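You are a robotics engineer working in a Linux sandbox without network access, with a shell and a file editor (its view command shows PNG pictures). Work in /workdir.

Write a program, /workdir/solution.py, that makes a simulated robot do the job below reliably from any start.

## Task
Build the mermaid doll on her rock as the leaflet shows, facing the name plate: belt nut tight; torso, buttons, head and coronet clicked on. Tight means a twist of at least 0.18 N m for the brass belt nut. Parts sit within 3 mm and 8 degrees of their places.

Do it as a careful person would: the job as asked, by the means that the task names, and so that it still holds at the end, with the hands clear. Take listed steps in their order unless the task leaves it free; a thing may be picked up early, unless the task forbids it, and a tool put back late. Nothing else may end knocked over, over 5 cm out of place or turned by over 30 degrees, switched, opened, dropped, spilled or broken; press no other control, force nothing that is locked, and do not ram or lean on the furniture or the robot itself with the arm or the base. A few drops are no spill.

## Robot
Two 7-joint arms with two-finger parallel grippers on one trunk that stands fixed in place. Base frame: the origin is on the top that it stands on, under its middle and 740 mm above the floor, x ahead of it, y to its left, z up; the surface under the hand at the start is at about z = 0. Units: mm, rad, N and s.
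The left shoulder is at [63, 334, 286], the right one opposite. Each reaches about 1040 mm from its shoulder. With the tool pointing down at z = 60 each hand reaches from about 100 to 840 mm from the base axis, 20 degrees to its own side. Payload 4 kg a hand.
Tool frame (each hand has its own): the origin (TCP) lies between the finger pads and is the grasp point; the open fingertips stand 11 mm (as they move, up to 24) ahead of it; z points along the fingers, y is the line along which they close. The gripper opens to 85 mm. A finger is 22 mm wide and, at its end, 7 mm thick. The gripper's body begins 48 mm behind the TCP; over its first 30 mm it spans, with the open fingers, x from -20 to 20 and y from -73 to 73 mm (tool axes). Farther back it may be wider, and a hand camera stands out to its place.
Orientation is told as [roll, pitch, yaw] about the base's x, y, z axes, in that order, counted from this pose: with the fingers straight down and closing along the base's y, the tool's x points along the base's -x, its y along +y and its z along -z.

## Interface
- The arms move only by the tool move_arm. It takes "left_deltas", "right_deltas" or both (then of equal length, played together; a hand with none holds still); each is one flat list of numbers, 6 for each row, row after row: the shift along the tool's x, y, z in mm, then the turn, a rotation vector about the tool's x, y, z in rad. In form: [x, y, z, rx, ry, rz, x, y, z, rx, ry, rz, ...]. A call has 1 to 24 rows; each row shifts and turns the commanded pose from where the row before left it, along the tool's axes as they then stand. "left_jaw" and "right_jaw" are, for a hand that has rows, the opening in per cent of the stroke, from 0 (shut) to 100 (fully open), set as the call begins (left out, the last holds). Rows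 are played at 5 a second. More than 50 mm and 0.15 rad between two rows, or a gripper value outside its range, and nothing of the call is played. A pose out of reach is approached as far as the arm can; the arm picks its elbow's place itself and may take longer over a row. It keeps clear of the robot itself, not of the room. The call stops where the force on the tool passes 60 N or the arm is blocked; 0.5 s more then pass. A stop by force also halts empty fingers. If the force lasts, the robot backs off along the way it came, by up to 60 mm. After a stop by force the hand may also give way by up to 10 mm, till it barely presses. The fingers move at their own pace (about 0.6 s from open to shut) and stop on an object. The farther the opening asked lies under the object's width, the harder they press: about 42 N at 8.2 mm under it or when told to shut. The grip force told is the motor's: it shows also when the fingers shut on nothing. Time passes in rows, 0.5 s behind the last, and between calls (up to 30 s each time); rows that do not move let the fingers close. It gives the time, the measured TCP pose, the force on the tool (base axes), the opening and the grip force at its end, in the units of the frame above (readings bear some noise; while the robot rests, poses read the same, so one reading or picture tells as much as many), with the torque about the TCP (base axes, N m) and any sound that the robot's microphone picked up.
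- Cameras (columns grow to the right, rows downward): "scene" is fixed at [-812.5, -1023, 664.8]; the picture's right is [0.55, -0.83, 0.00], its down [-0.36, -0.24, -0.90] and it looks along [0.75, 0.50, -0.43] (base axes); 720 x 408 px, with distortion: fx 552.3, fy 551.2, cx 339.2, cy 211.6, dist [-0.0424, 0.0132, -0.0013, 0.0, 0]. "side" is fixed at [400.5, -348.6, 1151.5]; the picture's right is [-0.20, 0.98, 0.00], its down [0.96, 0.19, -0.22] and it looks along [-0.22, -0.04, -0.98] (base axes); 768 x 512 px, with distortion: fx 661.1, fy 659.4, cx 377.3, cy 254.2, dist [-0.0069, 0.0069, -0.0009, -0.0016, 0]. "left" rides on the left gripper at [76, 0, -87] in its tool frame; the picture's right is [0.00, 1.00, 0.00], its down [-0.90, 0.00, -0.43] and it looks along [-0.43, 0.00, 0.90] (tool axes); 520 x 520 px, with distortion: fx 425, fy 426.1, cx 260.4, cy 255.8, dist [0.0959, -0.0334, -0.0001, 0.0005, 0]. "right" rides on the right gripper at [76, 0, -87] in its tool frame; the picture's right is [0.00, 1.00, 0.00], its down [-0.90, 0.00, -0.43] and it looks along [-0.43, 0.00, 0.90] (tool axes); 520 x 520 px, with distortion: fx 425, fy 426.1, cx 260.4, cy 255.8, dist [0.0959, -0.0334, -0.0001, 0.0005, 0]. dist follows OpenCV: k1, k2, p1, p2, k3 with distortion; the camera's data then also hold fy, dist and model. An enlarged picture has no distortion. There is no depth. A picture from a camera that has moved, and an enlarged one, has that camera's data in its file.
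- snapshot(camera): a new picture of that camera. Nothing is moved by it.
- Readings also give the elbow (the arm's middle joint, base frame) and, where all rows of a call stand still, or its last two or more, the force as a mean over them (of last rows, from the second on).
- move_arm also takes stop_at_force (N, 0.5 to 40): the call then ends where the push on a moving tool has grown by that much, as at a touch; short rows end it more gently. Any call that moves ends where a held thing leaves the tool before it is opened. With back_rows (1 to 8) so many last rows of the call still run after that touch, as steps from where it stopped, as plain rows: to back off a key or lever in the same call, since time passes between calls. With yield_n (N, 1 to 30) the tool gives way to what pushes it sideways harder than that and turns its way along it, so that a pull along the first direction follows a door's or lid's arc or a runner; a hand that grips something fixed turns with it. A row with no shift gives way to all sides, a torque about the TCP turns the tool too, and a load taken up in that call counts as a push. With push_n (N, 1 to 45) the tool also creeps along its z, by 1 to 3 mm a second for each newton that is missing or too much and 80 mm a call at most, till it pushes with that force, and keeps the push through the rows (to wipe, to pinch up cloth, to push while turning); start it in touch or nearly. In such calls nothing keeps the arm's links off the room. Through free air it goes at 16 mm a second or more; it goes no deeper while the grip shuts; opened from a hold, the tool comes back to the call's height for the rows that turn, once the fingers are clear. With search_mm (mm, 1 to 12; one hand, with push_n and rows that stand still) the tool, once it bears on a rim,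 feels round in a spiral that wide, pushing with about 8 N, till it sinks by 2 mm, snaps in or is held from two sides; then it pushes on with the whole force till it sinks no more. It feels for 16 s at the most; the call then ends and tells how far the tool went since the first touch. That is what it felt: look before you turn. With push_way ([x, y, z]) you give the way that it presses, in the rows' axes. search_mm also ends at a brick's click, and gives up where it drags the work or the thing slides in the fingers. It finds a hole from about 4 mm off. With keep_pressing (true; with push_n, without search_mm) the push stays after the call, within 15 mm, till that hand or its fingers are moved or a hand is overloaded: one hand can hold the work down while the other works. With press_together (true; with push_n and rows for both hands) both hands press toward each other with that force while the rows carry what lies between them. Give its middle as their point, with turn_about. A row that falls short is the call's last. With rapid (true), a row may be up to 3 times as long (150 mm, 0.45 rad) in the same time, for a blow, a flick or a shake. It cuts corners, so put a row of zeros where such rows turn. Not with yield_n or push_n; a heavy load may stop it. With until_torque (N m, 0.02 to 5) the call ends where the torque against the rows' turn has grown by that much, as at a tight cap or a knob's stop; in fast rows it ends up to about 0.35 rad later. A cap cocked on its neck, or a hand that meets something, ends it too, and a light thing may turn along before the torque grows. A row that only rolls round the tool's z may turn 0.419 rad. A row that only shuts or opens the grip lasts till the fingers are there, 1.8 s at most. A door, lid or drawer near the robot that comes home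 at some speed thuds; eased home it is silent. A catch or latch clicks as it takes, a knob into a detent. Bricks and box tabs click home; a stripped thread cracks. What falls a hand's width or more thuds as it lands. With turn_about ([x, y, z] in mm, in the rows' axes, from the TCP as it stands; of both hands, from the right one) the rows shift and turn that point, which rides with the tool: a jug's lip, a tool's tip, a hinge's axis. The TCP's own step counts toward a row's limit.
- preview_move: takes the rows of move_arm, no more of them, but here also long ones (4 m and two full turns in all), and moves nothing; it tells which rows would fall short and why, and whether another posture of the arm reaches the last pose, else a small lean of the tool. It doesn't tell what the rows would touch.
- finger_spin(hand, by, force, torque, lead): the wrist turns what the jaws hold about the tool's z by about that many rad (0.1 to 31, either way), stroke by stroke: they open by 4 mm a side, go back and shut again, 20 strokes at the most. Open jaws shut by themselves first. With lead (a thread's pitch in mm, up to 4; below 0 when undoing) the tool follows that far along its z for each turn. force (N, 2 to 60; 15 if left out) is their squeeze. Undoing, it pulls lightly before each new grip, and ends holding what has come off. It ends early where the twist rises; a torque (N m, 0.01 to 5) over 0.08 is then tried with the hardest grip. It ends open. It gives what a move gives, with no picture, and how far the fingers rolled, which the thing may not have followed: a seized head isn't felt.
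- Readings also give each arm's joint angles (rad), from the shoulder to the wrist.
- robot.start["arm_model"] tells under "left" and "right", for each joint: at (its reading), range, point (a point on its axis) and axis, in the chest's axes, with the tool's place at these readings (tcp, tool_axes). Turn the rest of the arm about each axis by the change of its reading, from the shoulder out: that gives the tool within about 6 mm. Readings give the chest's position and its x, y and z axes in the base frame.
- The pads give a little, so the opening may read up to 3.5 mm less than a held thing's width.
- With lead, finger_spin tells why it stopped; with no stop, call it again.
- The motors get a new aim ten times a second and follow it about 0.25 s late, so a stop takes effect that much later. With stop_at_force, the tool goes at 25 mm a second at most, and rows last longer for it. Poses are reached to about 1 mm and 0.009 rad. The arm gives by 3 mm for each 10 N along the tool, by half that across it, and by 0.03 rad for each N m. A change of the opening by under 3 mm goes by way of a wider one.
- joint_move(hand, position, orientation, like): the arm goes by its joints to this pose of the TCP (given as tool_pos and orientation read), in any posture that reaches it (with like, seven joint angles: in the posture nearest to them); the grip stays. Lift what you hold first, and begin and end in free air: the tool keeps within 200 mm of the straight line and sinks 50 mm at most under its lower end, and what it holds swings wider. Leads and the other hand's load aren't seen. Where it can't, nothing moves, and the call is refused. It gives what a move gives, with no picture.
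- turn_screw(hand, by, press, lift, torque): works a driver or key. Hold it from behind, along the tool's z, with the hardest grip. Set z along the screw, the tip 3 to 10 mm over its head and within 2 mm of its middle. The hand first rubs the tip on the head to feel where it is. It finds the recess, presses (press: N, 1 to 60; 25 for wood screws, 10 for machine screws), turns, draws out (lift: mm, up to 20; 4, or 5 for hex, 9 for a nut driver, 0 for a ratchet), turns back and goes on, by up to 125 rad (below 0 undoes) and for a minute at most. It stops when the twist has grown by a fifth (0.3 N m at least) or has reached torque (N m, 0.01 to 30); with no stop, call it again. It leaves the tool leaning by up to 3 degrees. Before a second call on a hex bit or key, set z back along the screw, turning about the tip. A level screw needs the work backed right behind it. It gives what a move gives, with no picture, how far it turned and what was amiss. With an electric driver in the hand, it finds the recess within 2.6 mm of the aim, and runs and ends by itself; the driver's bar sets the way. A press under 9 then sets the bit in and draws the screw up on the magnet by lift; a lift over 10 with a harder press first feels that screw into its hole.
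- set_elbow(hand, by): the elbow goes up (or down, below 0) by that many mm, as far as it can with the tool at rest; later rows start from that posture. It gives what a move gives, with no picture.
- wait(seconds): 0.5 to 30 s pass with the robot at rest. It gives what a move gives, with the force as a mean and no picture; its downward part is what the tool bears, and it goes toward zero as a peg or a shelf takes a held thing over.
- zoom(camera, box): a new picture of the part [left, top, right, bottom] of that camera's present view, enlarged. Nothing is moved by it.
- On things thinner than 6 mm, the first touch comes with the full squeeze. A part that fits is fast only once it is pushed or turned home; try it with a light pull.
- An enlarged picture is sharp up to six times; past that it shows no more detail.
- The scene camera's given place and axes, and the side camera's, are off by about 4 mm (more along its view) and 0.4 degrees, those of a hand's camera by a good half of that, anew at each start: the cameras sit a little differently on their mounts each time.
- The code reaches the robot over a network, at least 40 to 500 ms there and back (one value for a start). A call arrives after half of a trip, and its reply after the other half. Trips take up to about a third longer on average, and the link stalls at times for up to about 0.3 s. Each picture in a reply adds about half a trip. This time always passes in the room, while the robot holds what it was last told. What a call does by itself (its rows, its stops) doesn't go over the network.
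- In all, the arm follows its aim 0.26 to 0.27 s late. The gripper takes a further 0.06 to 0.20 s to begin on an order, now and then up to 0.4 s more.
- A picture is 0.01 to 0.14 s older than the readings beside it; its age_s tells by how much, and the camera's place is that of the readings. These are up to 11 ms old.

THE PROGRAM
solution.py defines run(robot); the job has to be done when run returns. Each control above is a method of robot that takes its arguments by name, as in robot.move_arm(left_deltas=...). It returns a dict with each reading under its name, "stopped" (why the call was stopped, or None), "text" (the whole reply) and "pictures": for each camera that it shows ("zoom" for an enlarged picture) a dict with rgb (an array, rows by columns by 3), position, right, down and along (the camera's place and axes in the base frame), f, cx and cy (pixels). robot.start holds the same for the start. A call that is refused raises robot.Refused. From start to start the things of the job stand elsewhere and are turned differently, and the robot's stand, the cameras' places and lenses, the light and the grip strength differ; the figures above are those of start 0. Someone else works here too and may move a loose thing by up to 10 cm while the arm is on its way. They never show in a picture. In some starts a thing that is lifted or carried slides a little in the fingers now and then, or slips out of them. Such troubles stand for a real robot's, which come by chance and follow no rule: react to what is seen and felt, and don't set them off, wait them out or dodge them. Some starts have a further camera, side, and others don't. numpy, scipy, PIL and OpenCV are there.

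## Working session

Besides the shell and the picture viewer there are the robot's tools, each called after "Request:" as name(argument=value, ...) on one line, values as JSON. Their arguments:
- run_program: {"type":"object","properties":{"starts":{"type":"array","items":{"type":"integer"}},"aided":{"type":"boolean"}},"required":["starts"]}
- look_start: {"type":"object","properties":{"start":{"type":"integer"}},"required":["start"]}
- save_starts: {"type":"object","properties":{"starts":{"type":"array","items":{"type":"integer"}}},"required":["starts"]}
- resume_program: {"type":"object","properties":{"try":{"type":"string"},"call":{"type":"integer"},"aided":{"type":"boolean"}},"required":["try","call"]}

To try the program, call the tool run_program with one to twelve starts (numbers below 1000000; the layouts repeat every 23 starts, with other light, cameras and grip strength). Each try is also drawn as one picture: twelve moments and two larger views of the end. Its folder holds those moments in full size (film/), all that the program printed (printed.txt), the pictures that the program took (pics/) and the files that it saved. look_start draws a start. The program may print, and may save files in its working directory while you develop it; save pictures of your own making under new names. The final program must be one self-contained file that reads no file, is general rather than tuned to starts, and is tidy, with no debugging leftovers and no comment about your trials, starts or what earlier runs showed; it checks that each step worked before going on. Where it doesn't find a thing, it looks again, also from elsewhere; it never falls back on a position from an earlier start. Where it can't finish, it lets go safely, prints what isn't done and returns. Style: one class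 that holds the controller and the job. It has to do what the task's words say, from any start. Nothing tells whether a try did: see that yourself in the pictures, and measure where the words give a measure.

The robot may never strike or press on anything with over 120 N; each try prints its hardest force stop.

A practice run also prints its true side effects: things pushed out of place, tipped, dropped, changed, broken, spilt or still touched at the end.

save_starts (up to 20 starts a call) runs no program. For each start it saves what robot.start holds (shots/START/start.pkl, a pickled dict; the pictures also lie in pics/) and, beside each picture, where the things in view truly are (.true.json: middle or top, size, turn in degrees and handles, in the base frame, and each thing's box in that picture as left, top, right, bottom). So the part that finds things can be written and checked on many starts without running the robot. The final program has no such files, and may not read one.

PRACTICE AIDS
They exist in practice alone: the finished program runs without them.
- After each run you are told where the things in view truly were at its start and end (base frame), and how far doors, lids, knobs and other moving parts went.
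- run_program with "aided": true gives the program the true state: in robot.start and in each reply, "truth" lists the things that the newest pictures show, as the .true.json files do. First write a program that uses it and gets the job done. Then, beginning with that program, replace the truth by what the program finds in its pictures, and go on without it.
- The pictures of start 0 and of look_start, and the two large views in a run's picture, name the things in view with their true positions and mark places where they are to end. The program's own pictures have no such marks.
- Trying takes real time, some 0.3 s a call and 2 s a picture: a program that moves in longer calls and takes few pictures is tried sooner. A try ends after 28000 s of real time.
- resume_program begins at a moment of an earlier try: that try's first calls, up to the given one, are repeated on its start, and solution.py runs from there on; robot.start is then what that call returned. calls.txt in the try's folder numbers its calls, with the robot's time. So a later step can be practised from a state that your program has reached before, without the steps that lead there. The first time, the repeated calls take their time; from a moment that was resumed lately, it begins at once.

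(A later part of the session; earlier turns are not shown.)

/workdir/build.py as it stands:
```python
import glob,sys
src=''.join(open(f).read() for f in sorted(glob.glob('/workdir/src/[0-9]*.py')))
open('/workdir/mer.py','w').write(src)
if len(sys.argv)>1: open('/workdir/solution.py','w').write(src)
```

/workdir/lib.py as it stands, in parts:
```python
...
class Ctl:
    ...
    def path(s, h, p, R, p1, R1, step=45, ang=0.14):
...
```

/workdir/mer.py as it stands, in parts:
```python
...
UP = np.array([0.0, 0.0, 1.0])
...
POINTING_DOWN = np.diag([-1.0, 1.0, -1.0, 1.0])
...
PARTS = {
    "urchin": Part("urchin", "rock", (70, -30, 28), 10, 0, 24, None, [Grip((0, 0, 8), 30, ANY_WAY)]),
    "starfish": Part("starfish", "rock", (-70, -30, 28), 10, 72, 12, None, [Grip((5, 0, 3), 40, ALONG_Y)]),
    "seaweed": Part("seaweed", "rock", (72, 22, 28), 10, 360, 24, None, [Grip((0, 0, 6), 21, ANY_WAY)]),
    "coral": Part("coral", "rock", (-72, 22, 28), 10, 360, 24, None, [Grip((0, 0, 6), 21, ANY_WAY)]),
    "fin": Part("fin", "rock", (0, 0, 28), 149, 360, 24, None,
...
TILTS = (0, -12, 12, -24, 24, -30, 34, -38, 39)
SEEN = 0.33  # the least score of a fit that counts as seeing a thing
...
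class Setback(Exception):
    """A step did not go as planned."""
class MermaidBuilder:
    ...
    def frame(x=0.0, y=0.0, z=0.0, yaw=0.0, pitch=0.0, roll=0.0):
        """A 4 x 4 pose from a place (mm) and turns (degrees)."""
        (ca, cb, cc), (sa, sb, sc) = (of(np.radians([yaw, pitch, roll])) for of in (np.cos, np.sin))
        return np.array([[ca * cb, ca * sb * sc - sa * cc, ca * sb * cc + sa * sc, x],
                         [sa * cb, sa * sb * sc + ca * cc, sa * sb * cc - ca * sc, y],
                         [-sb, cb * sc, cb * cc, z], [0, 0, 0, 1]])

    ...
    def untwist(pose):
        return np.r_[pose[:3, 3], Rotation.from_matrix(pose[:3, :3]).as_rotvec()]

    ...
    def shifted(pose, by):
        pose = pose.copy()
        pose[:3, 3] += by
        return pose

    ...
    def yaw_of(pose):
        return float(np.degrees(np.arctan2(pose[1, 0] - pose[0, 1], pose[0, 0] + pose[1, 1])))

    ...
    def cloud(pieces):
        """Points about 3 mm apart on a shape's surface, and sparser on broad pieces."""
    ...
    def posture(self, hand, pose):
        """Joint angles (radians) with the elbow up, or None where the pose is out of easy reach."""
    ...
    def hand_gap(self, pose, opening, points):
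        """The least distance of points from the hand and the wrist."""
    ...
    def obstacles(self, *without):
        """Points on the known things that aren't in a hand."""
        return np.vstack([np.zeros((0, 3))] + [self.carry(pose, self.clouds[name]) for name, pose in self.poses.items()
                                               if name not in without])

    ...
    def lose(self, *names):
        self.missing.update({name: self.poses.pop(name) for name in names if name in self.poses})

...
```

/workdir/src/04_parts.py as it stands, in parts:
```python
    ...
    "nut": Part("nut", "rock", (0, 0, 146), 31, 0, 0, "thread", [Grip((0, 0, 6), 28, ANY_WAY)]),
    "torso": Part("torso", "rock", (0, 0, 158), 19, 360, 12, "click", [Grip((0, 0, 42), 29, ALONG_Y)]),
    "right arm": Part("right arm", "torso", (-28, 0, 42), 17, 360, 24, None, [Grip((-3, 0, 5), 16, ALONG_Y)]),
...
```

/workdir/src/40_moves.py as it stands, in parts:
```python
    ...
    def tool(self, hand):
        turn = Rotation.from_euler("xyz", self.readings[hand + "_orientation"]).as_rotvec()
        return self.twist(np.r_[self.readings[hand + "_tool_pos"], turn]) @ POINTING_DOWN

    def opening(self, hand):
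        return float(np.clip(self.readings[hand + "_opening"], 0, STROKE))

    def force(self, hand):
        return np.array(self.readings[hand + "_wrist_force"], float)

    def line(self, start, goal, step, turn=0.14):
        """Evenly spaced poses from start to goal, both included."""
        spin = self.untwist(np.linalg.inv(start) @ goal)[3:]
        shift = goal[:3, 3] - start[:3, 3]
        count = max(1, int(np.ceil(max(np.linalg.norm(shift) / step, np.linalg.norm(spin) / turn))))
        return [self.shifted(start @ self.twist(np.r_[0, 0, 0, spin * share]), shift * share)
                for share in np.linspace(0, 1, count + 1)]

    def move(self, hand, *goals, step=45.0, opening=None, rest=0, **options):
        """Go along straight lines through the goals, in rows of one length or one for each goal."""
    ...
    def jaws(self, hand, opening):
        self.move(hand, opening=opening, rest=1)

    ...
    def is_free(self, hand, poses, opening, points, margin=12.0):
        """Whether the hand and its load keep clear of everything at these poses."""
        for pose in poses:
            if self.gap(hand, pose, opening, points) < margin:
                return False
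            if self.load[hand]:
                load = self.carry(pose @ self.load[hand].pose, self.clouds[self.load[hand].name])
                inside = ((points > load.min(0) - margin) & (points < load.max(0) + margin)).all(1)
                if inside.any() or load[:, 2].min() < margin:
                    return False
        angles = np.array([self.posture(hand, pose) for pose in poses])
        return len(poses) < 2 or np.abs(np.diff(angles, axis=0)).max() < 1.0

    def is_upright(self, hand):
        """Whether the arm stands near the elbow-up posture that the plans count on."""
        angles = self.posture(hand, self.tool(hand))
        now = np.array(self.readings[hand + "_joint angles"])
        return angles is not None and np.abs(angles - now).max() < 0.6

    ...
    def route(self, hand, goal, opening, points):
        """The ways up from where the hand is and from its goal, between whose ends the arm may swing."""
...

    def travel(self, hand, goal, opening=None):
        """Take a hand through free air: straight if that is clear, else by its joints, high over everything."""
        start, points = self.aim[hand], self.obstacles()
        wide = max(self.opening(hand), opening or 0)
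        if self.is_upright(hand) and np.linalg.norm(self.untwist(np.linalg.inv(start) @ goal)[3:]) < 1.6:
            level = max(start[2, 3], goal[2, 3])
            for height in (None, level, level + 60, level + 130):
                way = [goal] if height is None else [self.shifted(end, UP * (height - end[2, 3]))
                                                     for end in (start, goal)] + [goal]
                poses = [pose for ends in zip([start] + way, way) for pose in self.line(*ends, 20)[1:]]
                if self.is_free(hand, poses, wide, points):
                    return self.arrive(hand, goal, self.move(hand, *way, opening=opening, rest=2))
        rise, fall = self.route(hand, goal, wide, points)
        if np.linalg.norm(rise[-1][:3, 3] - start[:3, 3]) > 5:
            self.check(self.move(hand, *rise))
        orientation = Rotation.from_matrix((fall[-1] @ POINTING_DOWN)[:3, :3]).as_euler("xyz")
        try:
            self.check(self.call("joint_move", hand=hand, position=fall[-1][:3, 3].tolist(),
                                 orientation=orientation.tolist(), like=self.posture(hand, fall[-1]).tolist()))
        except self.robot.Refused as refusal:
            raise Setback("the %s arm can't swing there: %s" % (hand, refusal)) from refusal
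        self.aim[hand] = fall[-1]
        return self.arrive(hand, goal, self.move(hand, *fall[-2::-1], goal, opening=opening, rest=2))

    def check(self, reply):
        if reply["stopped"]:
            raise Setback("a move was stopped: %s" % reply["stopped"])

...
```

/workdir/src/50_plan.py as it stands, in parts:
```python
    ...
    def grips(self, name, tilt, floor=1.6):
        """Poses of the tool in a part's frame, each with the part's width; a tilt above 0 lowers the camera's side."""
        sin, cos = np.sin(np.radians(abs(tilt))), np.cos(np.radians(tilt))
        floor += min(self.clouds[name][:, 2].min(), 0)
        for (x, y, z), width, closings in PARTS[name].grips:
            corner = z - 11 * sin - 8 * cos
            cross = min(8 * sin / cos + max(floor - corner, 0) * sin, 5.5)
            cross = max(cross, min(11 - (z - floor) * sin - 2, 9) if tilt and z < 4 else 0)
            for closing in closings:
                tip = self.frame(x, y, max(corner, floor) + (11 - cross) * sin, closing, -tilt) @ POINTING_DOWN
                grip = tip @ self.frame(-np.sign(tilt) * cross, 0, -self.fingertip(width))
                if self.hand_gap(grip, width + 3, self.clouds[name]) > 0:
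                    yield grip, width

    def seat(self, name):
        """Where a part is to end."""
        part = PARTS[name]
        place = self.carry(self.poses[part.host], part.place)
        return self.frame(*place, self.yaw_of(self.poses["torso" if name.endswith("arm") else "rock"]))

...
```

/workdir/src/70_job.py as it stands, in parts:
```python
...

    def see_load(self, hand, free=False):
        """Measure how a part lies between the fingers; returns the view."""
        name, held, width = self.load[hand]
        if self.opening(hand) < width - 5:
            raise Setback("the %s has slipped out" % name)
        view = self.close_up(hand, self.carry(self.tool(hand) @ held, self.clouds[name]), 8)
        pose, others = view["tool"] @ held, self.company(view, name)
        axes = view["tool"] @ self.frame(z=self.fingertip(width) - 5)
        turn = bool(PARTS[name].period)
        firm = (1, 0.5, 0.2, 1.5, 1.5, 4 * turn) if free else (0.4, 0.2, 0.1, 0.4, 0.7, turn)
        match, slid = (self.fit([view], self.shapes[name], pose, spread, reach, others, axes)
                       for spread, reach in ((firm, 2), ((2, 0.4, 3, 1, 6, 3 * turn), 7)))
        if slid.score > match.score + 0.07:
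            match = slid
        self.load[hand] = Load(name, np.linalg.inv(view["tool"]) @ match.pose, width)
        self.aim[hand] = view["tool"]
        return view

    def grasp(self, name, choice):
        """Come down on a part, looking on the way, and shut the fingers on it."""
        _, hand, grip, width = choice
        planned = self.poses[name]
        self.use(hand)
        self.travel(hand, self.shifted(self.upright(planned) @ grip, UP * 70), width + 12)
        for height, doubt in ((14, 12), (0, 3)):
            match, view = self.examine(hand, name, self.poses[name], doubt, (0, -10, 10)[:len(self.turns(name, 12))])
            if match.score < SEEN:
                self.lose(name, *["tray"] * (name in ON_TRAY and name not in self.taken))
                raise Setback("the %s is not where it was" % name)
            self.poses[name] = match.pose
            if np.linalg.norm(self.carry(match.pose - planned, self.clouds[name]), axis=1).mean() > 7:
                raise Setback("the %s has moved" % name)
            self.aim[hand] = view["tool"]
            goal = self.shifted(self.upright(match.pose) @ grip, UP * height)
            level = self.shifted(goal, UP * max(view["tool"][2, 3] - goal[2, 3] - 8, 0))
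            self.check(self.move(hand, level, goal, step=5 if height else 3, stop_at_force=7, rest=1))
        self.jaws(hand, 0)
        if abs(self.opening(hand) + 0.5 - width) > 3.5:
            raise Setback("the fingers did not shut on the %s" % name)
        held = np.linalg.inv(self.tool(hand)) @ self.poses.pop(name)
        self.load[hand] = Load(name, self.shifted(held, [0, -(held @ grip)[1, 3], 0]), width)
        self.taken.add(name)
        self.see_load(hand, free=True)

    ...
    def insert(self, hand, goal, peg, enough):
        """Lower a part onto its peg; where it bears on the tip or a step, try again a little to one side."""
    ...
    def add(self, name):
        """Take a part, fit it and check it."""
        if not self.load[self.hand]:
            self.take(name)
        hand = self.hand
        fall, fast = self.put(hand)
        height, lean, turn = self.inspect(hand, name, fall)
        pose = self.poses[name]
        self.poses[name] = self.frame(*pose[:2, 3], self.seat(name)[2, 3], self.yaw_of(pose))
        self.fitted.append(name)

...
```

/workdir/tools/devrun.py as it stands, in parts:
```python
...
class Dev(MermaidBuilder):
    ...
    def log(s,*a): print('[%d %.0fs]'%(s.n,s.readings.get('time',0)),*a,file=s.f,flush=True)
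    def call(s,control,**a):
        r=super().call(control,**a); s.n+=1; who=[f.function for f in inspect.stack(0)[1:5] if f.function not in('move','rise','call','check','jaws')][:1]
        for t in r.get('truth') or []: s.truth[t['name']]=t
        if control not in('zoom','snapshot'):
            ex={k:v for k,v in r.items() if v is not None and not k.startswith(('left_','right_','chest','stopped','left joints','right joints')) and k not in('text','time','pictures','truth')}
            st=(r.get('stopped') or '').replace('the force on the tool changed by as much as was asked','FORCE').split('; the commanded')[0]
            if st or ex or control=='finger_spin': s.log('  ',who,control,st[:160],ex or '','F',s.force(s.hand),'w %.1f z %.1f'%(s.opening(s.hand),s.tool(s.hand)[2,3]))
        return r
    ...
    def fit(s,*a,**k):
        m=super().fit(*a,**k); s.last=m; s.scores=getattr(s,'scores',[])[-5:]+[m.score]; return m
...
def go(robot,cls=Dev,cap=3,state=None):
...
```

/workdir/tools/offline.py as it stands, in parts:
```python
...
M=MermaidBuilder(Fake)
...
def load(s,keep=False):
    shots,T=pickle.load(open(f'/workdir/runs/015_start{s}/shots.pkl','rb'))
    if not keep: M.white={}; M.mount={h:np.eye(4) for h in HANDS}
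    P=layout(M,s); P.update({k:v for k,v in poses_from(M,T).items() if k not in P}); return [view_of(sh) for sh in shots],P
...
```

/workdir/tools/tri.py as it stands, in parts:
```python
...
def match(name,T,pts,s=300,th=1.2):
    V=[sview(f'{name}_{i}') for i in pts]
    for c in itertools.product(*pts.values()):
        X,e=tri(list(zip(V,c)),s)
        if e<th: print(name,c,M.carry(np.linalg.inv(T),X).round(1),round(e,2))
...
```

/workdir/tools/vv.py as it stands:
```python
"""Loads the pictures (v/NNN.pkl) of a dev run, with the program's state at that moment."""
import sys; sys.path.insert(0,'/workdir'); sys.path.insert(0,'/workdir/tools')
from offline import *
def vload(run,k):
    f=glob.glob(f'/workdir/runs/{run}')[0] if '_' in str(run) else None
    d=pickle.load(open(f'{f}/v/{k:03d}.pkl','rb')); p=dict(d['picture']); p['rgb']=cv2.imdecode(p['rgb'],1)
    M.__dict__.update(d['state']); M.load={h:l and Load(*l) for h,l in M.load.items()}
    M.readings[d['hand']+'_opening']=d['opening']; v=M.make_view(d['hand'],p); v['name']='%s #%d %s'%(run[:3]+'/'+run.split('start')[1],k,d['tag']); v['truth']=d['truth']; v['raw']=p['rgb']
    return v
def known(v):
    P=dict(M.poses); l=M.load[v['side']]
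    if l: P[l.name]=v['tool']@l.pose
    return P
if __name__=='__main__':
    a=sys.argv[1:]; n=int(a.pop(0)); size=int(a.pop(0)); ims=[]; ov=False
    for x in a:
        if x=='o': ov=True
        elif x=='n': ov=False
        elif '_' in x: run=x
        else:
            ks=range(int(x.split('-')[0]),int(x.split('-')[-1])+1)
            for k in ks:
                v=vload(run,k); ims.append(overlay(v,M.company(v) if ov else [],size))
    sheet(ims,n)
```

```bash
cd /workdir; python3 - <<'E'
p='src/40_moves.py'; s=open(p).read()
a=s.index("    def travel("); b=s.index("    def check(")
s=s[:a]+'''    def straight_way(self, hand, goal, opening, points):
        """Goals that lead straight to a pose or over what lies between, if that keeps the arm in its posture."""
        start, last = self.aim[hand], self.posture(hand, goal)
        if not self.is_upright(hand) or last is None:
            return None
        change = np.abs(last - self.readings[hand + "_joint angles"])
        if change[0] > 0.9 or np.linalg.norm(self.untwist(np.linalg.inv(start) @ goal)[3:]) > 1.9:
            return None
        openings = [opening] if self.load[hand] else [opening, opening / 2, 0]
        if all(self.is_free(hand, self.line(start, goal, 15)[1:], each, points, 15) for each in openings):
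            return [goal]
        for height in max(start[2, 3], goal[2, 3]) + np.arange(0, 200, 45):
            first, second = (self.shifted(end, UP * (height - end[2, 3])) for end in (start, goal))
            if (all(self.is_free(hand, self.line(first, second, 20), each, points, 25) for each in openings)
                    and self.is_free(hand, self.line(start, first, 20)[1:], self.opening(hand), points, 2)
                    and self.is_free(hand, self.line(second, goal, 20), opening, points, 2)):
                return [first, second, goal]
        return None

    def swing(self, hand, goal):
        """Go by the joints to a pose, or to one above it where the robot finds no way."""
        for pose in (self.shifted(goal, UP * height) for height in (0, 80, 160)):
            angles = self.posture(hand, pose)
            if angles is None:
                continue
            orientation = Rotation.from_matrix((pose @ POINTING_DOWN)[:3, :3]).as_euler("xyz")
            try:
                self.check(self.call("joint_move", hand=hand, position=pose[:3, 3].tolist(),
                                     orientation=orientation.tolist(), like=angles.tolist()))
            except self.robot.Refused:
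                continue
            self.aim[hand] = pose
            return
        raise Setback("the %s arm finds no way there" % hand)

    def travel(self, hand, goal, opening=None):
        """Take a hand through free air: along straight lines if it can, else by its joints, high over everything."""
        points = self.obstacles()
        wide = max(self.opening(hand), opening or 0)
        way = self.straight_way(hand, goal, wide, points)
        if way is None:
            rise, fall = self.route(hand, goal, wide, points)
            if np.linalg.norm(rise[-1][:3, 3] - self.aim[hand][:3, 3]) > 5:
                self.check(self.move(hand, *rise))
            self.swing(hand, fall[-1])
            way = fall[::-1] + [goal]
        elif len(way) > 1 and opening is not None and abs(opening - self.opening(hand)) > 3:
            self.check(self.move(hand, way.pop(0)))
        self.arrive(hand, goal, self.move(hand, *way, opening=opening, rest=2))

'''+s[b:]
s=s.replace("""                inside = ((points > load.min(0) - margin) & (points < load.max(0) + margin)).all(1)
                if inside.any() or load[:, 2].min() < margin:
""","""                inside = ((points > load.min(0) - margin) & (points < load.max(0) + margin)).all(1)
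                if inside.any() or load[:, 2].min() < min(margin, 12):
""")
open(p,'w').write(s)
p='src/50_plan.py'; s=open(p).read()
s=s.replace("""                if self.hand_gap(grip, width + 3, self.clouds[name]) > 0:
""","""                if self.hand_gap(grip, width + 3, cloud) > 0 and self.hand_gap(grip, width, cloud[cloud[:, 2] > z + 14]) > 2:
""").replace("""        floor += min(self.clouds[name][:, 2].min(), 0)
""","""        cloud = self.clouds[name]
        floor += min(cloud[:, 2].min(), 0)
""")
open(p,'w').write(s)
p='src/70_job.py'; s=open(p).read()
s=s.replace("""        self.poses[name] = match.pose
        if match.score < SEEN:
            self.lose(name)
            raise Setback("the %s is not on its peg" % name)
""","""        self.poses[name] = match.pose
        if match.score < SEEN:
            self.lose(name)
            raise Setback("the %s is not on its peg" % name)
        if abs(match.pose[2, 3] - seat[2, 3]) < 1.5:
            self.poses[name] = self.fit([view], self.shapes[name], self.frame(*seat[:3, 3], self.yaw_of(match.pose)),
                                        (0.4, 0.4, 0, 0, 0, spread[5]), 2, others).pose
""").replace("""        pose = self.poses[name]
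        self.poses[name] = self.frame(*pose[:2, 3], self.seat(name)[2, 3], self.yaw_of(pose))
""","")
open(p,'w').write(s)
p='tools/devrun.py'; s=open(p).read()
s=s.replace("""    def see_load(s""","""    def jaws(s,hand,o):
        z=s.aim[hand][2,3]; super().jaws(hand,o); s.log(' jaws %.0f: w %.1f grip %.0f dz %.1f'%(o,s.opening(hand),s.readings[hand+'_grasp_force'],s.tool(hand)[2,3]-z),s.force(hand))
    def travel(s,hand,goal,opening=None):
        super().travel(hand,goal,opening)
        if not s.is_upright(hand): s.log(' NOT UPRIGHT',hand,np.array(s.readings[hand+'_joint angles']),s.posture(hand,s.tool(hand)))
    def arrive(s,hand,goal,reply):
        try: super().arrive(hand,goal,reply)
        except Setback: s.log(' short',goal[:3,3],s.tool(hand)[:3,3],np.array(s.readings[hand+'_joint angles']),s.posture(hand,goal),reply['text'][:300]); raise
    def see_load(s""")
open(p,'w').write(s)
E
python3 build.py; cat > /tmp/t8.py <<'E'
import sys; sys.path.insert(0,'/workdir/tools')
from vv import *
for n in PARTS: print(n,[len(list(M.grips(n,t))) for t in TILTS if abs(t)<=PARTS[n].tilt])
E
python3 /tmp/t8.py; cat > solution.py <<'E'
import sys; sys.path.insert(0,'/workdir/tools')
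from devrun import *
def run(robot): go(robot,cap=6)
E
```

```text
urchin [24, 24, 24, 24, 24]
starfish [2, 2, 2]
seaweed [0, 0, 0, 0, 0]
coral [0, 0, 0, 0, 0]
fin [8, 6, 6, 10, 10]
purple tail section [24, 24, 24, 24, 24, 24, 24, 24, 24]
blue tail section [24, 24, 24, 24, 24, 24, 24, 24, 24]
teal tail section [24, 24, 24, 24, 24, 24, 24, 24, 24]
green tail section [24, 24, 24, 24, 24, 24, 24, 24, 24]
frill [24, 24, 24]
nut [24]
torso [2, 2, 2]
right arm [2, 2, 2, 2, 2]
left arm [2, 2, 2, 2, 2]
right button [24, 24, 24]
left button [24, 24, 24]
necklace [24, 24, 24]
head [14, 14, 14]
wig [2, 2, 2, 2, 2]
coronet [24, 24, 24]
```

```bash
cd /workdir; cat > /tmp/t8.py <<'E'
import sys; sys.path.insert(0,'/workdir/tools')
from vv import *
real=M.hand_gap
for n in ('seaweed','coral'):
  for t in (0,-12,12,-24,24):
    M.hand_gap=lambda *a:9; G=list(M.grips(n,t)); c=M.clouds[n]
    print(n,t,np.array([real(g,w,c[c[:,2]>20]) for g,w in G]))
E
python3 /tmp/t8.py
```

```text
seaweed 0 [ 0.2  0.2 -0.8 -1.2 -1.5 -1.  -1.8 -2.1 -1.7 -0.6  0.2 -0.1  0.2  0.2 -0.8 -1.2 -1.5 -1.  -1.8 -2.1 -1.7 -0.6  0.2 -0.1]
seaweed -12 [ 0.2  0.2 -0.8 -1.2 -1.5 -1.  -1.8 -2.1 -1.7 -0.6  0.2 -0.1  0.2  0.2 -0.8 -1.2 -1.5 -1.  -1.8 -2.1 -1.7 -0.6  0.2 -0.1]
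seaweed 12 [ 0.2  0.2 -0.8 -1.2 -1.5 -1.  -1.8 -2.1 -1.7 -0.6  0.2 -0.1  0.2  0.2 -0.8 -1.2 -1.5 -1.  -1.8 -2.1 -1.7 -0.6  0.2 -0.1]
seaweed -24 [ 0.2  0.2 -0.8 -1.2 -1.5 -1.  -1.8 -0.5 -0.2  0.5  0.2 -0.1  0.2  0.2 -0.8 -1.2 -1.5 -1.  -0.3 -0.5 -1.7 -0.6  0.2 -0.1]
seaweed 24 [ 0.2  0.2 -0.8 -1.2 -1.5 -1.  -0.3 -0.5 -1.7 -0.6  0.2 -0.1  0.2  0.2 -0.8 -1.2 -1.5 -1.  -1.8 -0.5 -0.2  0.5  0.2 -0.1]
coral 0 [-1.3 -1.1 -1.5 -1.2 -0.2 -1.2 -1.5 -1.3 -1.9 -2.3 -2.  -1.3 -1.3 -1.1 -1.5 -1.2 -0.2 -1.2 -1.5 -1.3 -1.9 -2.3 -2.  -1.3]
coral -12 [-0.1 -1.  -1.5 -1.2 -0.5 -1.2 -1.7 -1.1 -0.3 -1.1 -1.4 -0.9 -0.  -0.9 -1.5 -1.2 -0.6 -1.6 -1.5 -1.1 -0.3 -1.3 -1.3 -0.9]
coral 12 [-0.  -0.9 -1.5 -1.2 -0.6 -1.6 -1.5 -1.1 -0.3 -1.3 -1.3 -0.9 -0.1 -1.  -1.5 -1.2 -0.5 -1.2 -1.7 -1.1 -0.3 -1.1 -1.4 -0.9]
coral -24 [-0.  -0.5 -1.5 -1.2 -0.6 -1.6 -1.5 -0.5 -0.3 -1.3 -1.2 -0.8 -0.1 -1.  -1.5 -1.2 -0.2 -0.8 -1.7 -1.1 -0.3 -1.  -1.4 -0.9]
coral 24 [-0.1 -1.  -1.5 -1.2 -0.2 -0.8 -1.7 -1.1 -0.3 -1.  -1.4 -0.9 -0.  -0.5 -1.5 -1.2 -0.6 -1.6 -1.5 -0.5 -0.3 -1.3 -1.2 -0.8]
```

```bash
cd /workdir; python3 - <<'E'
p='src/50_plan.py'; s=open(p).read()
s=s.replace("""self.hand_gap(grip, width + 3, cloud) > 0 and self.hand_gap(grip, width, cloud[cloud[:, 2] > z + 14]) > 2:""","""self.hand_gap(grip, width, cloud) > -0.75:""")
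open(p,'w').write(s)
E
python3 build.py; cat > /tmp/t8.py <<'E'
import sys; sys.path.insert(0,'/workdir/tools')
from vv import *
for n in PARTS: print(n,[len(list(M.grips(n,t))) for t in TILTS if abs(t)<=PARTS[n].tilt])
E
python3 /tmp/t8.py; (N=5 python3 tools/layouts.py 0 1 2 3 4 5 6 7 8 9 10 > /tmp/l1.txt &  N=5 python3 tools/layouts.py 11 12 13 14 15 16 17 18 19 20 21 22 > /tmp/l2.txt; wait); cat /tmp/l1.txt /tmp/l2.txt
```

```text
urchin [24, 24, 24, 24, 24]
starfish [2, 2, 2]
seaweed [10, 10, 10, 14, 14]
coral [2, 6, 6, 8, 8]
fin [8, 6, 6, 10, 10]
purple tail section [24, 24, 24, 24, 24, 24, 24, 24, 24]
blue tail section [24, 24, 24, 24, 24, 24, 24, 24, 24]
teal tail section [24, 24, 24, 24, 24, 24, 24, 24, 24]
green tail section [24, 24, 24, 24, 24, 24, 24, 24, 24]
frill [24, 24, 24]
nut [24]
torso [0, 0, 0]
right arm [2, 2, 2, 2, 2]
left arm [2, 2, 2, 2, 2]
right button [24, 24, 24]
left button [24, 24, 24]
necklace [24, 24, 24]
head [14, 14, 14]
wig [2, 2, 2, 2, 2]
coronet [24, 24, 24]
0 urc:R12/18 sta:L-12/17 sea:R24/24 cor:SLIDE L24/18 50>L-12/21 fin:R24/29 7s
1 urc:L/8 sta:R/10 sea:L/24 cor:L12/13 fin:R/16 3s
2 urc:R12/15 sta:L-12/18 sea:R12/28 cor:L-24/22 fin:SLIDE Lv/15 50>R24/29 8s
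3 urc:L/9 sta:R/13 sea:L12/23 cor:L12/13 fin:R/16 4s
4 urc:L/9 sta:R-12/25 sea:R-12/16 cor:SLIDE R24/16 50>L24/24 fin:R/16 6s
5 urc:L/8 sta:R/12 sea:SLIDE R-38/21 50>R-12/18 cor:R-12/12 fin:R/12 8s
6 urc:L/8 sta:SLIDE L34/27 50>R-12/18 sea:SLIDE L24/20 50>R-12/20 cor:R-12/13 fin:R/16 10s
7 urc:L/9 sta:R-12/13 sea:R-24/28 cor:R24/18 fin:R/15 4s
8 urc:R12/15 sta:L-12/19 sea:SLIDE L12/10 50>R24/28 cor:SLIDE L24/18 50>L-12/19 fin:R24/33 12s
9 urc:L/8 sta:SLIDE L34/23 50>R12/18 sea:L/19 cor:L12/13 fin:R/16 5s
10 urc:L/8 sta:SLIDE R-30/19 50>R-12/11 sea:L12/25 cor:L12/15 fin:R/15 4s
11 urc:L/5 sta:R-12/14 sea:SLIDE L24/21 50>L24/24 cor:R-24/20 fin:Rv/25 8s
12 urc:L/8 sta:R-12/16 sea:L24/23 cor:L12/15 fin:R/27 3s
13 urc:L/8 sta:R-12/13 sea:L/19 cor:R24/22 fin:R/13 3s
14 urc:L/9 sta:R-12/15 sea:L/17 cor:SLIDE R12/13 50>L24/22 fin:R/15 7s
15 urc:L/9 sta:R/9 sea:L/20 cor:L24/22 fin:R/17 4s
16 urc:L/8 sta:SLIDE R-30/19 50>R-12/13 sea:L24/23 cor:L12/15 fin:R/16 5s
17 urc:L/8 sta:R12/17 sea:R-12/16 cor:R-12/13 fin:SLIDE L39v/51 50>R/16 8s
18 urc:L/8 sta:SLIDE L39/25 50>R-12/18 sea:L/18 cor:L12/13 fin:R/16 5s
19 urc:L/8 sta:R-12/14 sea:R-12/21 cor:SLIDE R-30/14 50>L24/25 fin:R/17 7s
20 urc:R12/15 sta:L-12/19 sea:R12/31 cor:L-12/20 fin:SLIDE R34/35 50>R24/26 9s
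21 urc:L/12 sta:R/15 sea:L24/23 cor:L12/15 fin:Rv/25 5s
22 urc:R12/16 sta:L12/23 sea:R24/23 cor:L-24/24 fin:R24/32 4s
```

```bash
cd /workdir; sed -i 's/\[Grip((0, 0, 42), 29, ALONG_Y)\]/[Grip((0, -0.7, 42), 30, ALONG_Y)]/' src/04_parts.py; python3 build.py; python3 /tmp/t8.py | grep torso
```

```text
torso [2, 2, 2]
```

Request:
run_program(starts=[1,2,5,22], aided=true)

```text
start 1: the program ran to its end; ended at 507 s after 210 calls; force stops 0; side effects: none; picture: runs/019_start1/film.png
truly, at the start (base frame, mm): display rock middle [279.0, 101.0, 88.0], turned -99.0 degrees; pink tail fin middle [172.0, 257.0, 6.0], turned -126.0 degrees; purple tail section middle [183.0, 428.0, 12.0], turned -80.0 degrees; blue tail section middle [452.0, 266.0, 12.0], turned -99.0 degrees; teal tail section middle [394.0, 346.0, 12.0], turned -99.0 degrees; green tail section middle [371.0, 264.0, 12.0], turned -99.0 degrees; yellow hip frill middle [492.0, 329.0, 5.0], turned -97.0 degrees; right doll arm middle [325.0, -118.0, 53.0], turned -111.0 degrees; left doll arm middle [299.0, -186.0, 53.0], turned -111.0 degrees; pearl necklace middle [160.0, -110.0, 12.0], turned -111.0 degrees; red yarn wig middle [222.0, -191.0, 47.0], turned -111.0 degrees; red coral middle [320.0, 357.0, 31.0], turned -99.0 degrees; felt seaweed middle [308.0, 428.0, 35.0], turned -134.0 degrees; orange starfish middle [234.0, 336.0, 7.0], turned -134.0 degrees; white sea urchin middle [537.0, 392.0, 10.0], turned -113.0 degrees; brass belt nut middle [416.0, 424.0, 6.0], turned -99.0 degrees
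truly, at the end (base frame, mm): display rock middle [279.0, 101.0, 88.0], turned -99.0 degrees; pink tail fin middle [251.0, 104.0, 34.0], turned -95.0 degrees; purple tail section middle [183.0, 428.0, 12.0], turned -80.0 degrees; blue tail section middle [452.0, 266.0, 12.0], turned -99.0 degrees; teal tail section middle [394.0, 346.0, 12.0], turned -99.0 degrees; green tail section middle [371.0, 264.0, 12.0], turned -99.0 degrees; yellow hip frill middle [492.0, 329.0, 5.0], turned -97.0 degrees; right doll arm middle [325.0, -118.0, 53.0], turned -111.0 degrees; left doll arm middle [299.0, -186.0, 53.0], turned -111.0 degrees; pearl necklace middle [160.0, -110.0, 12.0], turned -111.0 degrees; red yarn wig middle [222.0, -191.0, 47.0], turned -111.0 degrees; red coral middle [312.0, 167.0, 59.0], turned -99.0 degrees; felt seaweed middle [289.0, 26.0, 63.0], turned -101.0 degrees; orange starfish middle [262.0, 174.0, 35.0], turned -27.0 degrees; white sea urchin middle [238.0, 36.0, 38.0], turned -151.0 degrees; brass belt nut middle [416.0, 424.0, 6.0], turned -99.0 degrees
quit at purple tail section

start 2: the program ran to its end; ended at 334 s after 136 calls; force stops 0; side effects: md weed is still touched; picture: runs/019_start2/film.png
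truly, at the start (base frame, mm): display rock middle [208.0, -464.0, 88.0], turned -99.0 degrees; pink tail fin middle [203.0, -315.0, 6.0], turned -109.0 degrees; purple tail section middle [247.0, -166.0, 12.0], turned -101.0 degrees; blue tail section middle [381.0, -300.0, 12.0], turned -99.0 degrees; teal tail section middle [323.0, -219.0, 12.0], turned -99.0 degrees; green tail section middle [300.0, -302.0, 12.0], turned -99.0 degrees; yellow hip frill middle [393.0, -206.0, 5.0], turned -103.0 degrees; right doll arm middle [272.0, -705.0, 53.0], turned -107.0 degrees; left doll arm middle [251.0, -774.0, 53.0], turned -107.0 degrees; pearl necklace middle [107.0, -708.0, 12.0], turned -107.0 degrees; red yarn wig middle [175.0, -784.0, 47.0], turned -107.0 degrees; red coral middle [59.0, -209.0, 31.0], turned -134.0 degrees; felt seaweed middle [152.0, -97.0, 35.0], turned -80.0 degrees; orange starfish middle [161.0, -192.0, 7.0], turned -134.0 degrees; white sea urchin middle [430.0, -122.0, 10.0], turned -131.0 degrees; brass belt nut middle [347.0, -143.0, 6.0], turned -98.0 degrees
truly, at the end (base frame, mm): display rock middle [208.0, -464.0, 88.0], turned -99.0 degrees; pink tail fin middle [203.0, -315.0, 6.0], turned -109.0 degrees; purple tail section middle [247.0, -166.0, 12.0], turned -101.0 degrees; blue tail section middle [381.0, -300.0, 12.0], turned -99.0 degrees; teal tail section middle [323.0, -219.0, 12.0], turned -99.0 degrees; green tail section middle [300.0, -302.0, 12.0], turned -99.0 degrees; yellow hip frill middle [393.0, -206.0, 5.0], turned -103.0 degrees; right doll arm middle [272.0, -705.0, 53.0], turned -107.0 degrees; left doll arm middle [251.0, -774.0, 53.0], turned -107.0 degrees; pearl necklace middle [107.0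, -708.0, 12.0], turned -107.0 degrees; red yarn wig middle [175.0, -784.0, 47.0], turned -107.0 degrees; red coral middle [59.0, -209.0, 31.0], turned -134.0 degrees; felt seaweed middle [152.0, -94.0, 390.0], turned -82.0 degrees; orange starfish middle [189.0, -392.0, 35.0], turned -99.0 degrees; white sea urchin middle [168.0, -529.0, 38.0], turned -95.0 degrees; brass belt nut middle [347.0, -143.0, 6.0], turned -98.0 degrees
quit at seaweed

start 5: the program ran to its end; ended at 296 s after 124 calls; force stops 0; side effects: none; picture: runs/019_start5/film.png
truly, at the start (base frame, mm): display rock middle [279.0, 101.0, 88.0], turned -99.0 degrees; pink tail fin middle [152.0, 229.0, 6.0], turned -104.0 degrees; purple tail section middle [236.0, 478.0, 12.0], turned -134.0 degrees; blue tail section middle [452.0, 266.0, 12.0], turned -99.0 degrees; teal tail section middle [394.0, 346.0, 12.0], turned -99.0 degrees; green tail section middle [371.0, 264.0, 12.0], turned -99.0 degrees; yellow hip frill middle [474.0, 344.0, 5.0], turned -99.0 degrees; right doll arm middle [351.0, -127.0, 53.0], turned -111.0 degrees; left doll arm middle [325.0, -194.0, 53.0], turned -111.0 degrees; pearl necklace middle [186.0, -118.0, 12.0], turned -111.0 degrees; red yarn wig middle [248.0, -199.0, 47.0], turned -111.0 degrees; red coral middle [320.0, 357.0, 31.0], turned -99.0 degrees; felt seaweed middle [166.0, 380.0, 35.0], turned -83.0 degrees; orange starfish middle [264.0, 340.0, 7.0], turned -132.0 degrees; white sea urchin middle [500.0, 423.0, 10.0], turned -98.0 degrees; brass belt nut middle [416.0, 424.0, 6.0], turned -99.0 degrees
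truly, at the end (base frame, mm): display rock middle [279.0, 101.0, 88.0], turned -99.0 degrees; pink tail fin middle [152.0, 229.0, 6.0], turned -104.0 degrees; purple tail section middle [236.0, 478.0, 12.0], turned -134.0 degrees; blue tail section middle [452.0, 266.0, 12.0], turned -99.0 degrees; teal tail section middle [394.0, 346.0, 12.0], turned -99.0 degrees; green tail section middle [371.0, 264.0, 12.0], turned -99.0 degrees; yellow hip frill middle [474.0, 344.0, 5.0], turned -99.0 degrees; right doll arm middle [351.0, -127.0, 53.0], turned -111.0 degrees; left doll arm middle [325.0, -194.0, 53.0], turned -111.0 degrees; pearl necklace middle [186.0, -118.0, 12.0], turned -111.0 degrees; red yarn wig middle [248.0, -199.0, 47.0], turned -111.0 degrees; red coral middle [320.0, 357.0, 31.0], turned -99.0 degrees; felt seaweed middle [166.0, 380.0, 35.0], turned -83.0 degrees; orange starfish middle [262.0, 348.0, 7.0], turned -149.0 degrees; white sea urchin middle [238.0, 36.0, 38.0], turned -78.0 degrees; brass belt nut middle [416.0, 424.0, 6.0], turned -99.0 degrees
Not done: starfish, seaweed, coral, fin, purple tail section, blue tail section, teal tail section, green tail section, frill, nut, torso, right arm, left arm, right button, left button, necklace, head, wig, coronet.

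start 22: the program ran to its end; ended at 305 s after 120 calls; force stops 0; side effects: none; picture: runs/019_start22/film.png
truly, at the start (base frame, mm): display rock middle [208.0, -464.0, 88.0], turned -99.0 degrees; pink tail fin middle [230.0, -275.0, 6.0], turned -113.0 degrees; purple tail section middle [276.0, -158.0, 12.0], turned -106.0 degrees; blue tail section middle [381.0, -300.0, 12.0], turned -99.0 degrees; teal tail section middle [323.0, -219.0, 12.0], turned -99.0 degrees; green tail section middle [300.0, -302.0, 12.0], turned -99.0 degrees; yellow hip frill middle [426.0, -212.0, 5.0], turned -117.0 degrees; right doll arm middle [240.0, -687.0, 53.0], turned -99.0 degrees; left doll arm middle [229.0, -758.0, 53.0], turned -98.0 degrees; pearl necklace middle [77.0, -714.0, 12.0], turned -99.0 degrees; red yarn wig middle [155.0, -779.0, 47.0], turned -99.0 degrees; red coral middle [110.0, -216.0, 31.0], turned -125.0 degrees; felt seaweed middle [165.0, -124.0, 35.0], turned -92.0 degrees; orange starfish middle [180.0, -194.0, 7.0], turned -114.0 degrees; white sea urchin middle [509.0, -174.0, 10.0], turned -112.0 degrees; brass belt nut middle [345.0, -142.0, 6.0], turned -99.0 degrees
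truly, at the end (base frame, mm): display rock middle [208.0, -464.0, 88.0], turned -99.0 degrees; pink tail fin middle [230.0, -275.0, 6.0], turned -113.0 degrees; purple tail section middle [276.0, -158.0, 12.0], turned -106.0 degrees; blue tail section middle [381.0, -300.0, 12.0], turned -99.0 degrees; teal tail section middle [323.0, -219.0, 12.0], turned -99.0 degrees; green tail section middle [300.0, -302.0, 12.0], turned -99.0 degrees; yellow hip frill middle [426.0, -212.0, 5.0], turned -117.0 degrees; right doll arm middle [240.0, -687.0, 53.0], turned -99.0 degrees; left doll arm middle [229.0, -758.0, 53.0], turned -98.0 degrees; pearl necklace middle [77.0, -714.0, 12.0], turned -99.0 degrees; red yarn wig middle [155.0, -779.0, 47.0], turned -99.0 degrees; red coral middle [110.0, -216.0, 31.0], turned -125.0 degrees; felt seaweed middle [165.0, -124.0, 35.0], turned -92.0 degrees; orange starfish middle [-11.0, -149.0, 7.0], turned 102.0 degrees; white sea urchin middle [168.0, -529.0, 38.0], turned -61.0 degrees; brass belt nut middle [345.0, -142.0, 6.0], turned -99.0 degrees
Not done: starfish, seaweed, coral, fin, purple tail section, blue tail section, teal tail section, green tail section, frill, nut, torso, right arm, left arm, right button, left button, necklace, head, wig, coronet.
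```

```bash
cd /workdir; cat > lg <<'E'
#!/bin/bash
# lg RUN [from-pattern] [n]
f=runs/$1/log.txt
awk -v p="${2:-== urchin}" '$0~p{s=1} s' $f | cut -c1-${W:-170} | sed 's/move_arm stopped in row/row/; s/ (left hand)//; s/ (right hand)//; s/  */ /g; s/-0\. /0 /g; s/0\. /0 /g; s/-0\.\]/0]/; s/0\.\]/0]/' | head -${3:-1000}
E
chmod +x lg; ./lg 019_start1 '== starfish'; echo; ./lg 019_start2 '== seaweed' | grep -v '^.*load'
```

```text
[74 191s] == starfish real 223 cpu 23
[74 191s] grasp starfish right cost 10 tilt -0 w 40
[81 223s] examine #35 r starfish 0.74 [234.8 337.3 0 ] 82 d [ 0.2 0.1 0 0 0 -0.1]
[83 227s] examine #36 r starfish 0.71 [234.9 337.2 0 ] 82 d [-0.1 -0.2 0 0 0 -0.1]
[85 232s] jaws 0: w 0.0 grip 29 dz 13.1 [ 1.4 -1.3 14. ]
[85 232s] Setback: the fingers did not shut on the starfish.
[86 235s] jaws 9: w 10.1 grip 0 dz 0.8 [ 0.1 -0.5 1. ]
[87 238s] == starfish real 266 cpu 24
[87 238s] grasp starfish right cost 7 tilt -0 w 40
[88 240s] short [239.9 338. 94.3] [237.7 335.7 81.1] [ 1.3 1.2 -0.1 0.6 0.1 1.4 2. ] [1.3 1.1 0 0.6 0 1.4 2. ] time: 240.2
left_tool_pos: [-10.1, 590.2, 429.8]
left_orientation: [0.003, 0.0, -1.306]
left_wrist_force: [0.8, 0.0, -0.5]
left_mean force: [0.24, 0.31, 0.31]
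left_torque: [-0.03, 0.01, 0.01]
left_opening: 85.2
left_grasp_force: 0.1
left_joint angles: [-1.754, -0.105, 0.075, 1.564, 0.003, 1.682, -0.
[88 240s] Setback: the right hand fell short.
[89 242s] jaws 62: w 62.7 grip 0 dz -0.2 [-0.2 -0.4 -0.6]
[90 245s] == starfish real 272 cpu 24
[90 245s] grasp starfish right cost 7 tilt -0 w 40
[94 260s] examine #37 r starfish 0.67 [231.9 344.2 0 ] 91 d [6.5 4.1 0 0 0 9.7]
[94 260s] Setback: the starfish has moved.
[95 262s] jaws 62: w 61.4 grip 0 dz 0.1 [-0.4 -0.1 -0.2]
[96 266s] == starfish real 292 cpu 25
[96 266s] grasp starfish right cost 7 tilt -0 w 40
[98 269s] examine #38 r starfish 0.71 [231.8 344.3 0 ] 91 d [0.1 0.1 0 0 0 0.2]
[100 273s] examine #39 r starfish 0.67 [231.6 344.2 0 ] 91 d [-0.1 0.2 0 0 0 0 ]
[102 278s] jaws 0: w 40.0 grip 39 dz -0.5 [ 0.4 -0.1 0.6]
[103 278s] load #40 0.67/0.66 [ 0.7 -0.1 0 0.9 -0.2 0.2] w 40.0 to seat 
[107 287s] doll #41 0.78 [ 0.2 -0.8 0 0 0 -0.3]
[108 287s] peg #42 [77.8 69.3] [-0.1 0 0 0 0 0 ]
[109 287s] load #43 0.81/0.83 [ 0.1 0 0 0.1 0.1 0 ] w 40.0 to seat [-0.3 -0.9 41.2]
[111 291s] load #44 0.80/0.83 [ 0 0 0 0.1 -0.1 0 ] w 40.0 to seat [ 1.1 0.4 21.2]
[113 294s] load #45 0.80/0.82 [0 0 0 0.1 -0.1 0 ] w 40.0 to seat [ 0.5 0 12.8]
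[114 298s] lower left -0.2 of 10 F [-0.5 -0.7 2.5]
[115 300s] jaws 48: w 47.8 grip 0 dz -0.8 [-0.4 0.2 0.2]
[118 304s] doll #46 0.83 [ 0.1 -0.2 0 0 0 0 ]
[119 304s] INSPECT #47 starfish 0.83 height 0.8 lean 0.4 turn 0.1 xy [0 0]
[119 304s] == seaweed real 346 cpu 27
[119 304s] grasp seaweed left cost 24 tilt -0 w 21
[125 329s] examine #48 l seaweed 0.54 [309.9 428.4 0 ] -126 d [-0.4 0.3 0 0 0 7.6]
[127 334s] examine #49 l seaweed 0.52 [309.8 428.4 0 ] -128 d [ 0.1 -0.1 0 0 0 -2.2]
[129 339s] jaws 0: w 20.9 grip 39 dz -0.5 [0.1 0 0.1]
[130 339s] load #50 0.52/0.50 [-0.2 0.2 0 0.3 -1.3 3.9] w 20.9 to seat 
[136 355s] doll #51 0.77 [-0.3 0.9 0 0 0 0.1]
[137 355s] peg #52 [77.3 74. ] [ 0 0.1 0 0 0 0 ]
[138 355s] load #53 0.54/0.52 [ 0 -0.1 0 0 -0.1 -0.3] w 20.9 to seat [-1.1 -2. 39.6]
[140 359s] load #54 0.53/0.52 [0 -0.1 0 0.1 -0.2 0 ] w 20.9 to seat [ 0.3 1.1 22.7]
[142 362s] load #55 0.54/0.52 [ 0 0 0 0.1 -0.1 -0.1] w 20.9 to seat [ 0.8 0.1 11.4]
[143 366s] lower left -0.1 of 10 F [0.1 0 0.6]
[144 368s] jaws 29: w 28.7 grip 0 dz 0.8 [ 0.1 -0.5 0.3]
[148 373s] doll #56 0.85 [ 0.1 0.1 0 0 0 0 ]
[149 373s] INSPECT #57 seaweed 0.52 height 0.2 lean 1.4 turn 2.5 xy [-0.2 0.2]
[149 373s] == coral real 433 cpu 32
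[149 373s] grasp coral left cost 13 tilt 12 w 21
[153 384s] examine #58 l coral 0.82 [320.5 357.7 0 ] -99 d [0 0.4 0 0 0 0.5]
[155 389s] examine #59 l coral 0.74 [320.2 357.3 0 ] -99 d [ 0.4 -0.3 0 0 0 -0.5]
[157 394s] jaws 0: w 20.8 grip 39 dz -0.0 [ 0.6 -0.4 -0.3]
[158 394s] load #60 0.70/0.76 [-0.1 0.1 -0.2 -0.3 0.8 1.1] w 20.8 to seat 
[162 401s] doll #61 0.86 [ 0.3 -0.2 0 0 0 0.2]
[163 401s] peg #62 [85.7 75.7] [ 0 0 0 0 0 0]
[164 401s] load #63 0.75/0.81 [ 0 0.1 0 0.1 0 0.3] w 20.8 to seat [ 0.4 0.4 41.2]
[166 406s] load #64 0.75/0.82 [ 1. 0 -1.9 -0.1 -1.6 -0.6] w 20.8 to seat [ 0.8 -0.2 23.3]
[168 409s] load #65 0.81/0.81 [ 0 0 0 0 0 -0.1] w 20.8 to seat [-0.5 -0.1 13.1]
[169 414s] ['lower'] row 13: FORCE F [-0.2 -0.6 1.5] w 20.8 z 55.6
[169 414s] lower left 1.8 of 10 F [-0.2 -0.6 1.5]
[170 415s] jaws 29: w 28.9 grip 0 dz -0.1 [ 0 -0.8 -0.7]
[174 420s] doll #66 0.78 [-0.1 0.3 0 0 0 0 ]
[175 420s] INSPECT #67 coral 0.83 height 0.8 lean 0.1 turn -0.3 xy [-0.1 -0.2]
[175 420s] == fin real 498 cpu 37
[175 420s] grasp fin right cost 16 tilt -0 w 26
[182 448s] examine #68 r fin 0.51 [195. 240.3 0 ] -126 d [-0.3 -0.7 0 0 0 -0.1]
[184 452s] examine #69 r fin 0.48 [194.7 240.3 0 ] -126 d [ 0.2 -0.3 0 0 0 -0.1]
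[186 456s] jaws 0: w 25.7 grip 39 dz 0.2 [ 0.2 -0.2 -0.3]
[187 456s] load #70 0.54/0.54 [-0.8 -0.1 0 0.5 -0.2 0 ] w 25.7 to seat 
[191 464s] doll #71 0.67 [-0.2 -1.1 0 0 0 -0.2]
[192 464s] peg #72 [67.1 51.9] [-0.1 -0.1 0 0 0 0 ]
[193 464s] load #73 0.68/0.68 [-0.1 0 0 0 0 0 ] w 25.7 to seat [ 0.3 -0.8 179.4]
[195 468s] load #74 0.69/0.69 [ 0 0 0 0.1 0 0 ] w 25.7 to seat [ -0.6 0.4 160.7]
[197 471s] load #75 0.67/0.67 [ 0 0 0 0 0 0] w 25.7 to seat [ 1.1 -0.1 152. ]
[199 481s] lower left -2.7 of 66 F [-0.2 1.1 -0.8]
[200 482s] jaws 34: w 33.8 grip 0 dz -1.5 [ 0.8 -0.4 0.3]
[203 486s] doll #76 0.66 [ 0 0.1 0 0 0 0 ]
[204 486s] INSPECT #77 fin 0.62 height 1.5 lean 0.1 turn 4.1 xy [-0.1 0.6]
[204 486s] == purple tail section real 584 cpu 42
[204 486s] grasp purple tail section right cost 14 tilt -24 w 33
[204 486s] Setback: there is no free way for the right hand.
[205 491s] jaws 85: w 84.6 grip 0 dz 0.0 [ 0.1 -0.6 0.4]
[206 495s] == purple tail section real 592 cpu 44
[206 495s] grasp purple tail section right cost 14 tilt -24 w 33
[206 495s] Setback: there is no free way for the right hand.
[207 497s] jaws 85: w 84.7 grip 0 dz -0.4 [ 0.7 0.6 -0.4]
[208 501s] == purple tail section real 600 cpu 45
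[208 501s] grasp purple tail section right cost 14 tilt -24 w 33
[208 501s] Setback: there is no free way for the right hand.
[209 504s] jaws 85: w 85.0 grip 0 dz -0.2 [-1. 0.2 -0.2]
[209 504s] == purple tail section real 604 cpu 47
[209 504s] grasp purple tail section right cost 14 tilt -24 w 33
[209 504s] Setback: there is no free way for the right hand.
[210 507s] jaws 85: w 85.0 grip 0 dz 0.0 [-0.5 0.1 -0.5]
[210 507s] QUIT
[210 507s] END real 607 cpu 49

[117 279s] == seaweed real 348 cpu 32
[117 279s] grasp seaweed right cost 28 tilt 12 w 21
[123 306s] examine #49 r seaweed 0.47 [152. -95.3 0 ] -93 d [ 0.4 0.6 0 0 0 -20.2]
[125 310s] examine #50 r seaweed 0.50 [151.6 -95.4 0 ] -86 d [ 0.1 -0.4 0 0 0 7.8]
[127 315s] jaws 0: w 20.8 grip 41 dz -0.2 [-0.4 -0.6 0.3]
[130 319s] Setback: the seaweed can't be fitted with this grip.
[131 323s] == seaweed real 391 cpu 34
[131 323s] Setback: the seaweed can't be fitted with this grip.
[132 327s] == seaweed real 395 cpu 34
[132 327s] Setback: the seaweed can't be fitted with this grip.
[133 330s] == seaweed real 400 cpu 34
[133 330s] Setback: the seaweed can't be fitted with this grip.
[134 334s] == seaweed real 404 cpu 34
[134 334s] Setback: the seaweed can't be fitted with this grip.
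[134 334s] QUIT
[134 334s] END real 404 cpu 34
```

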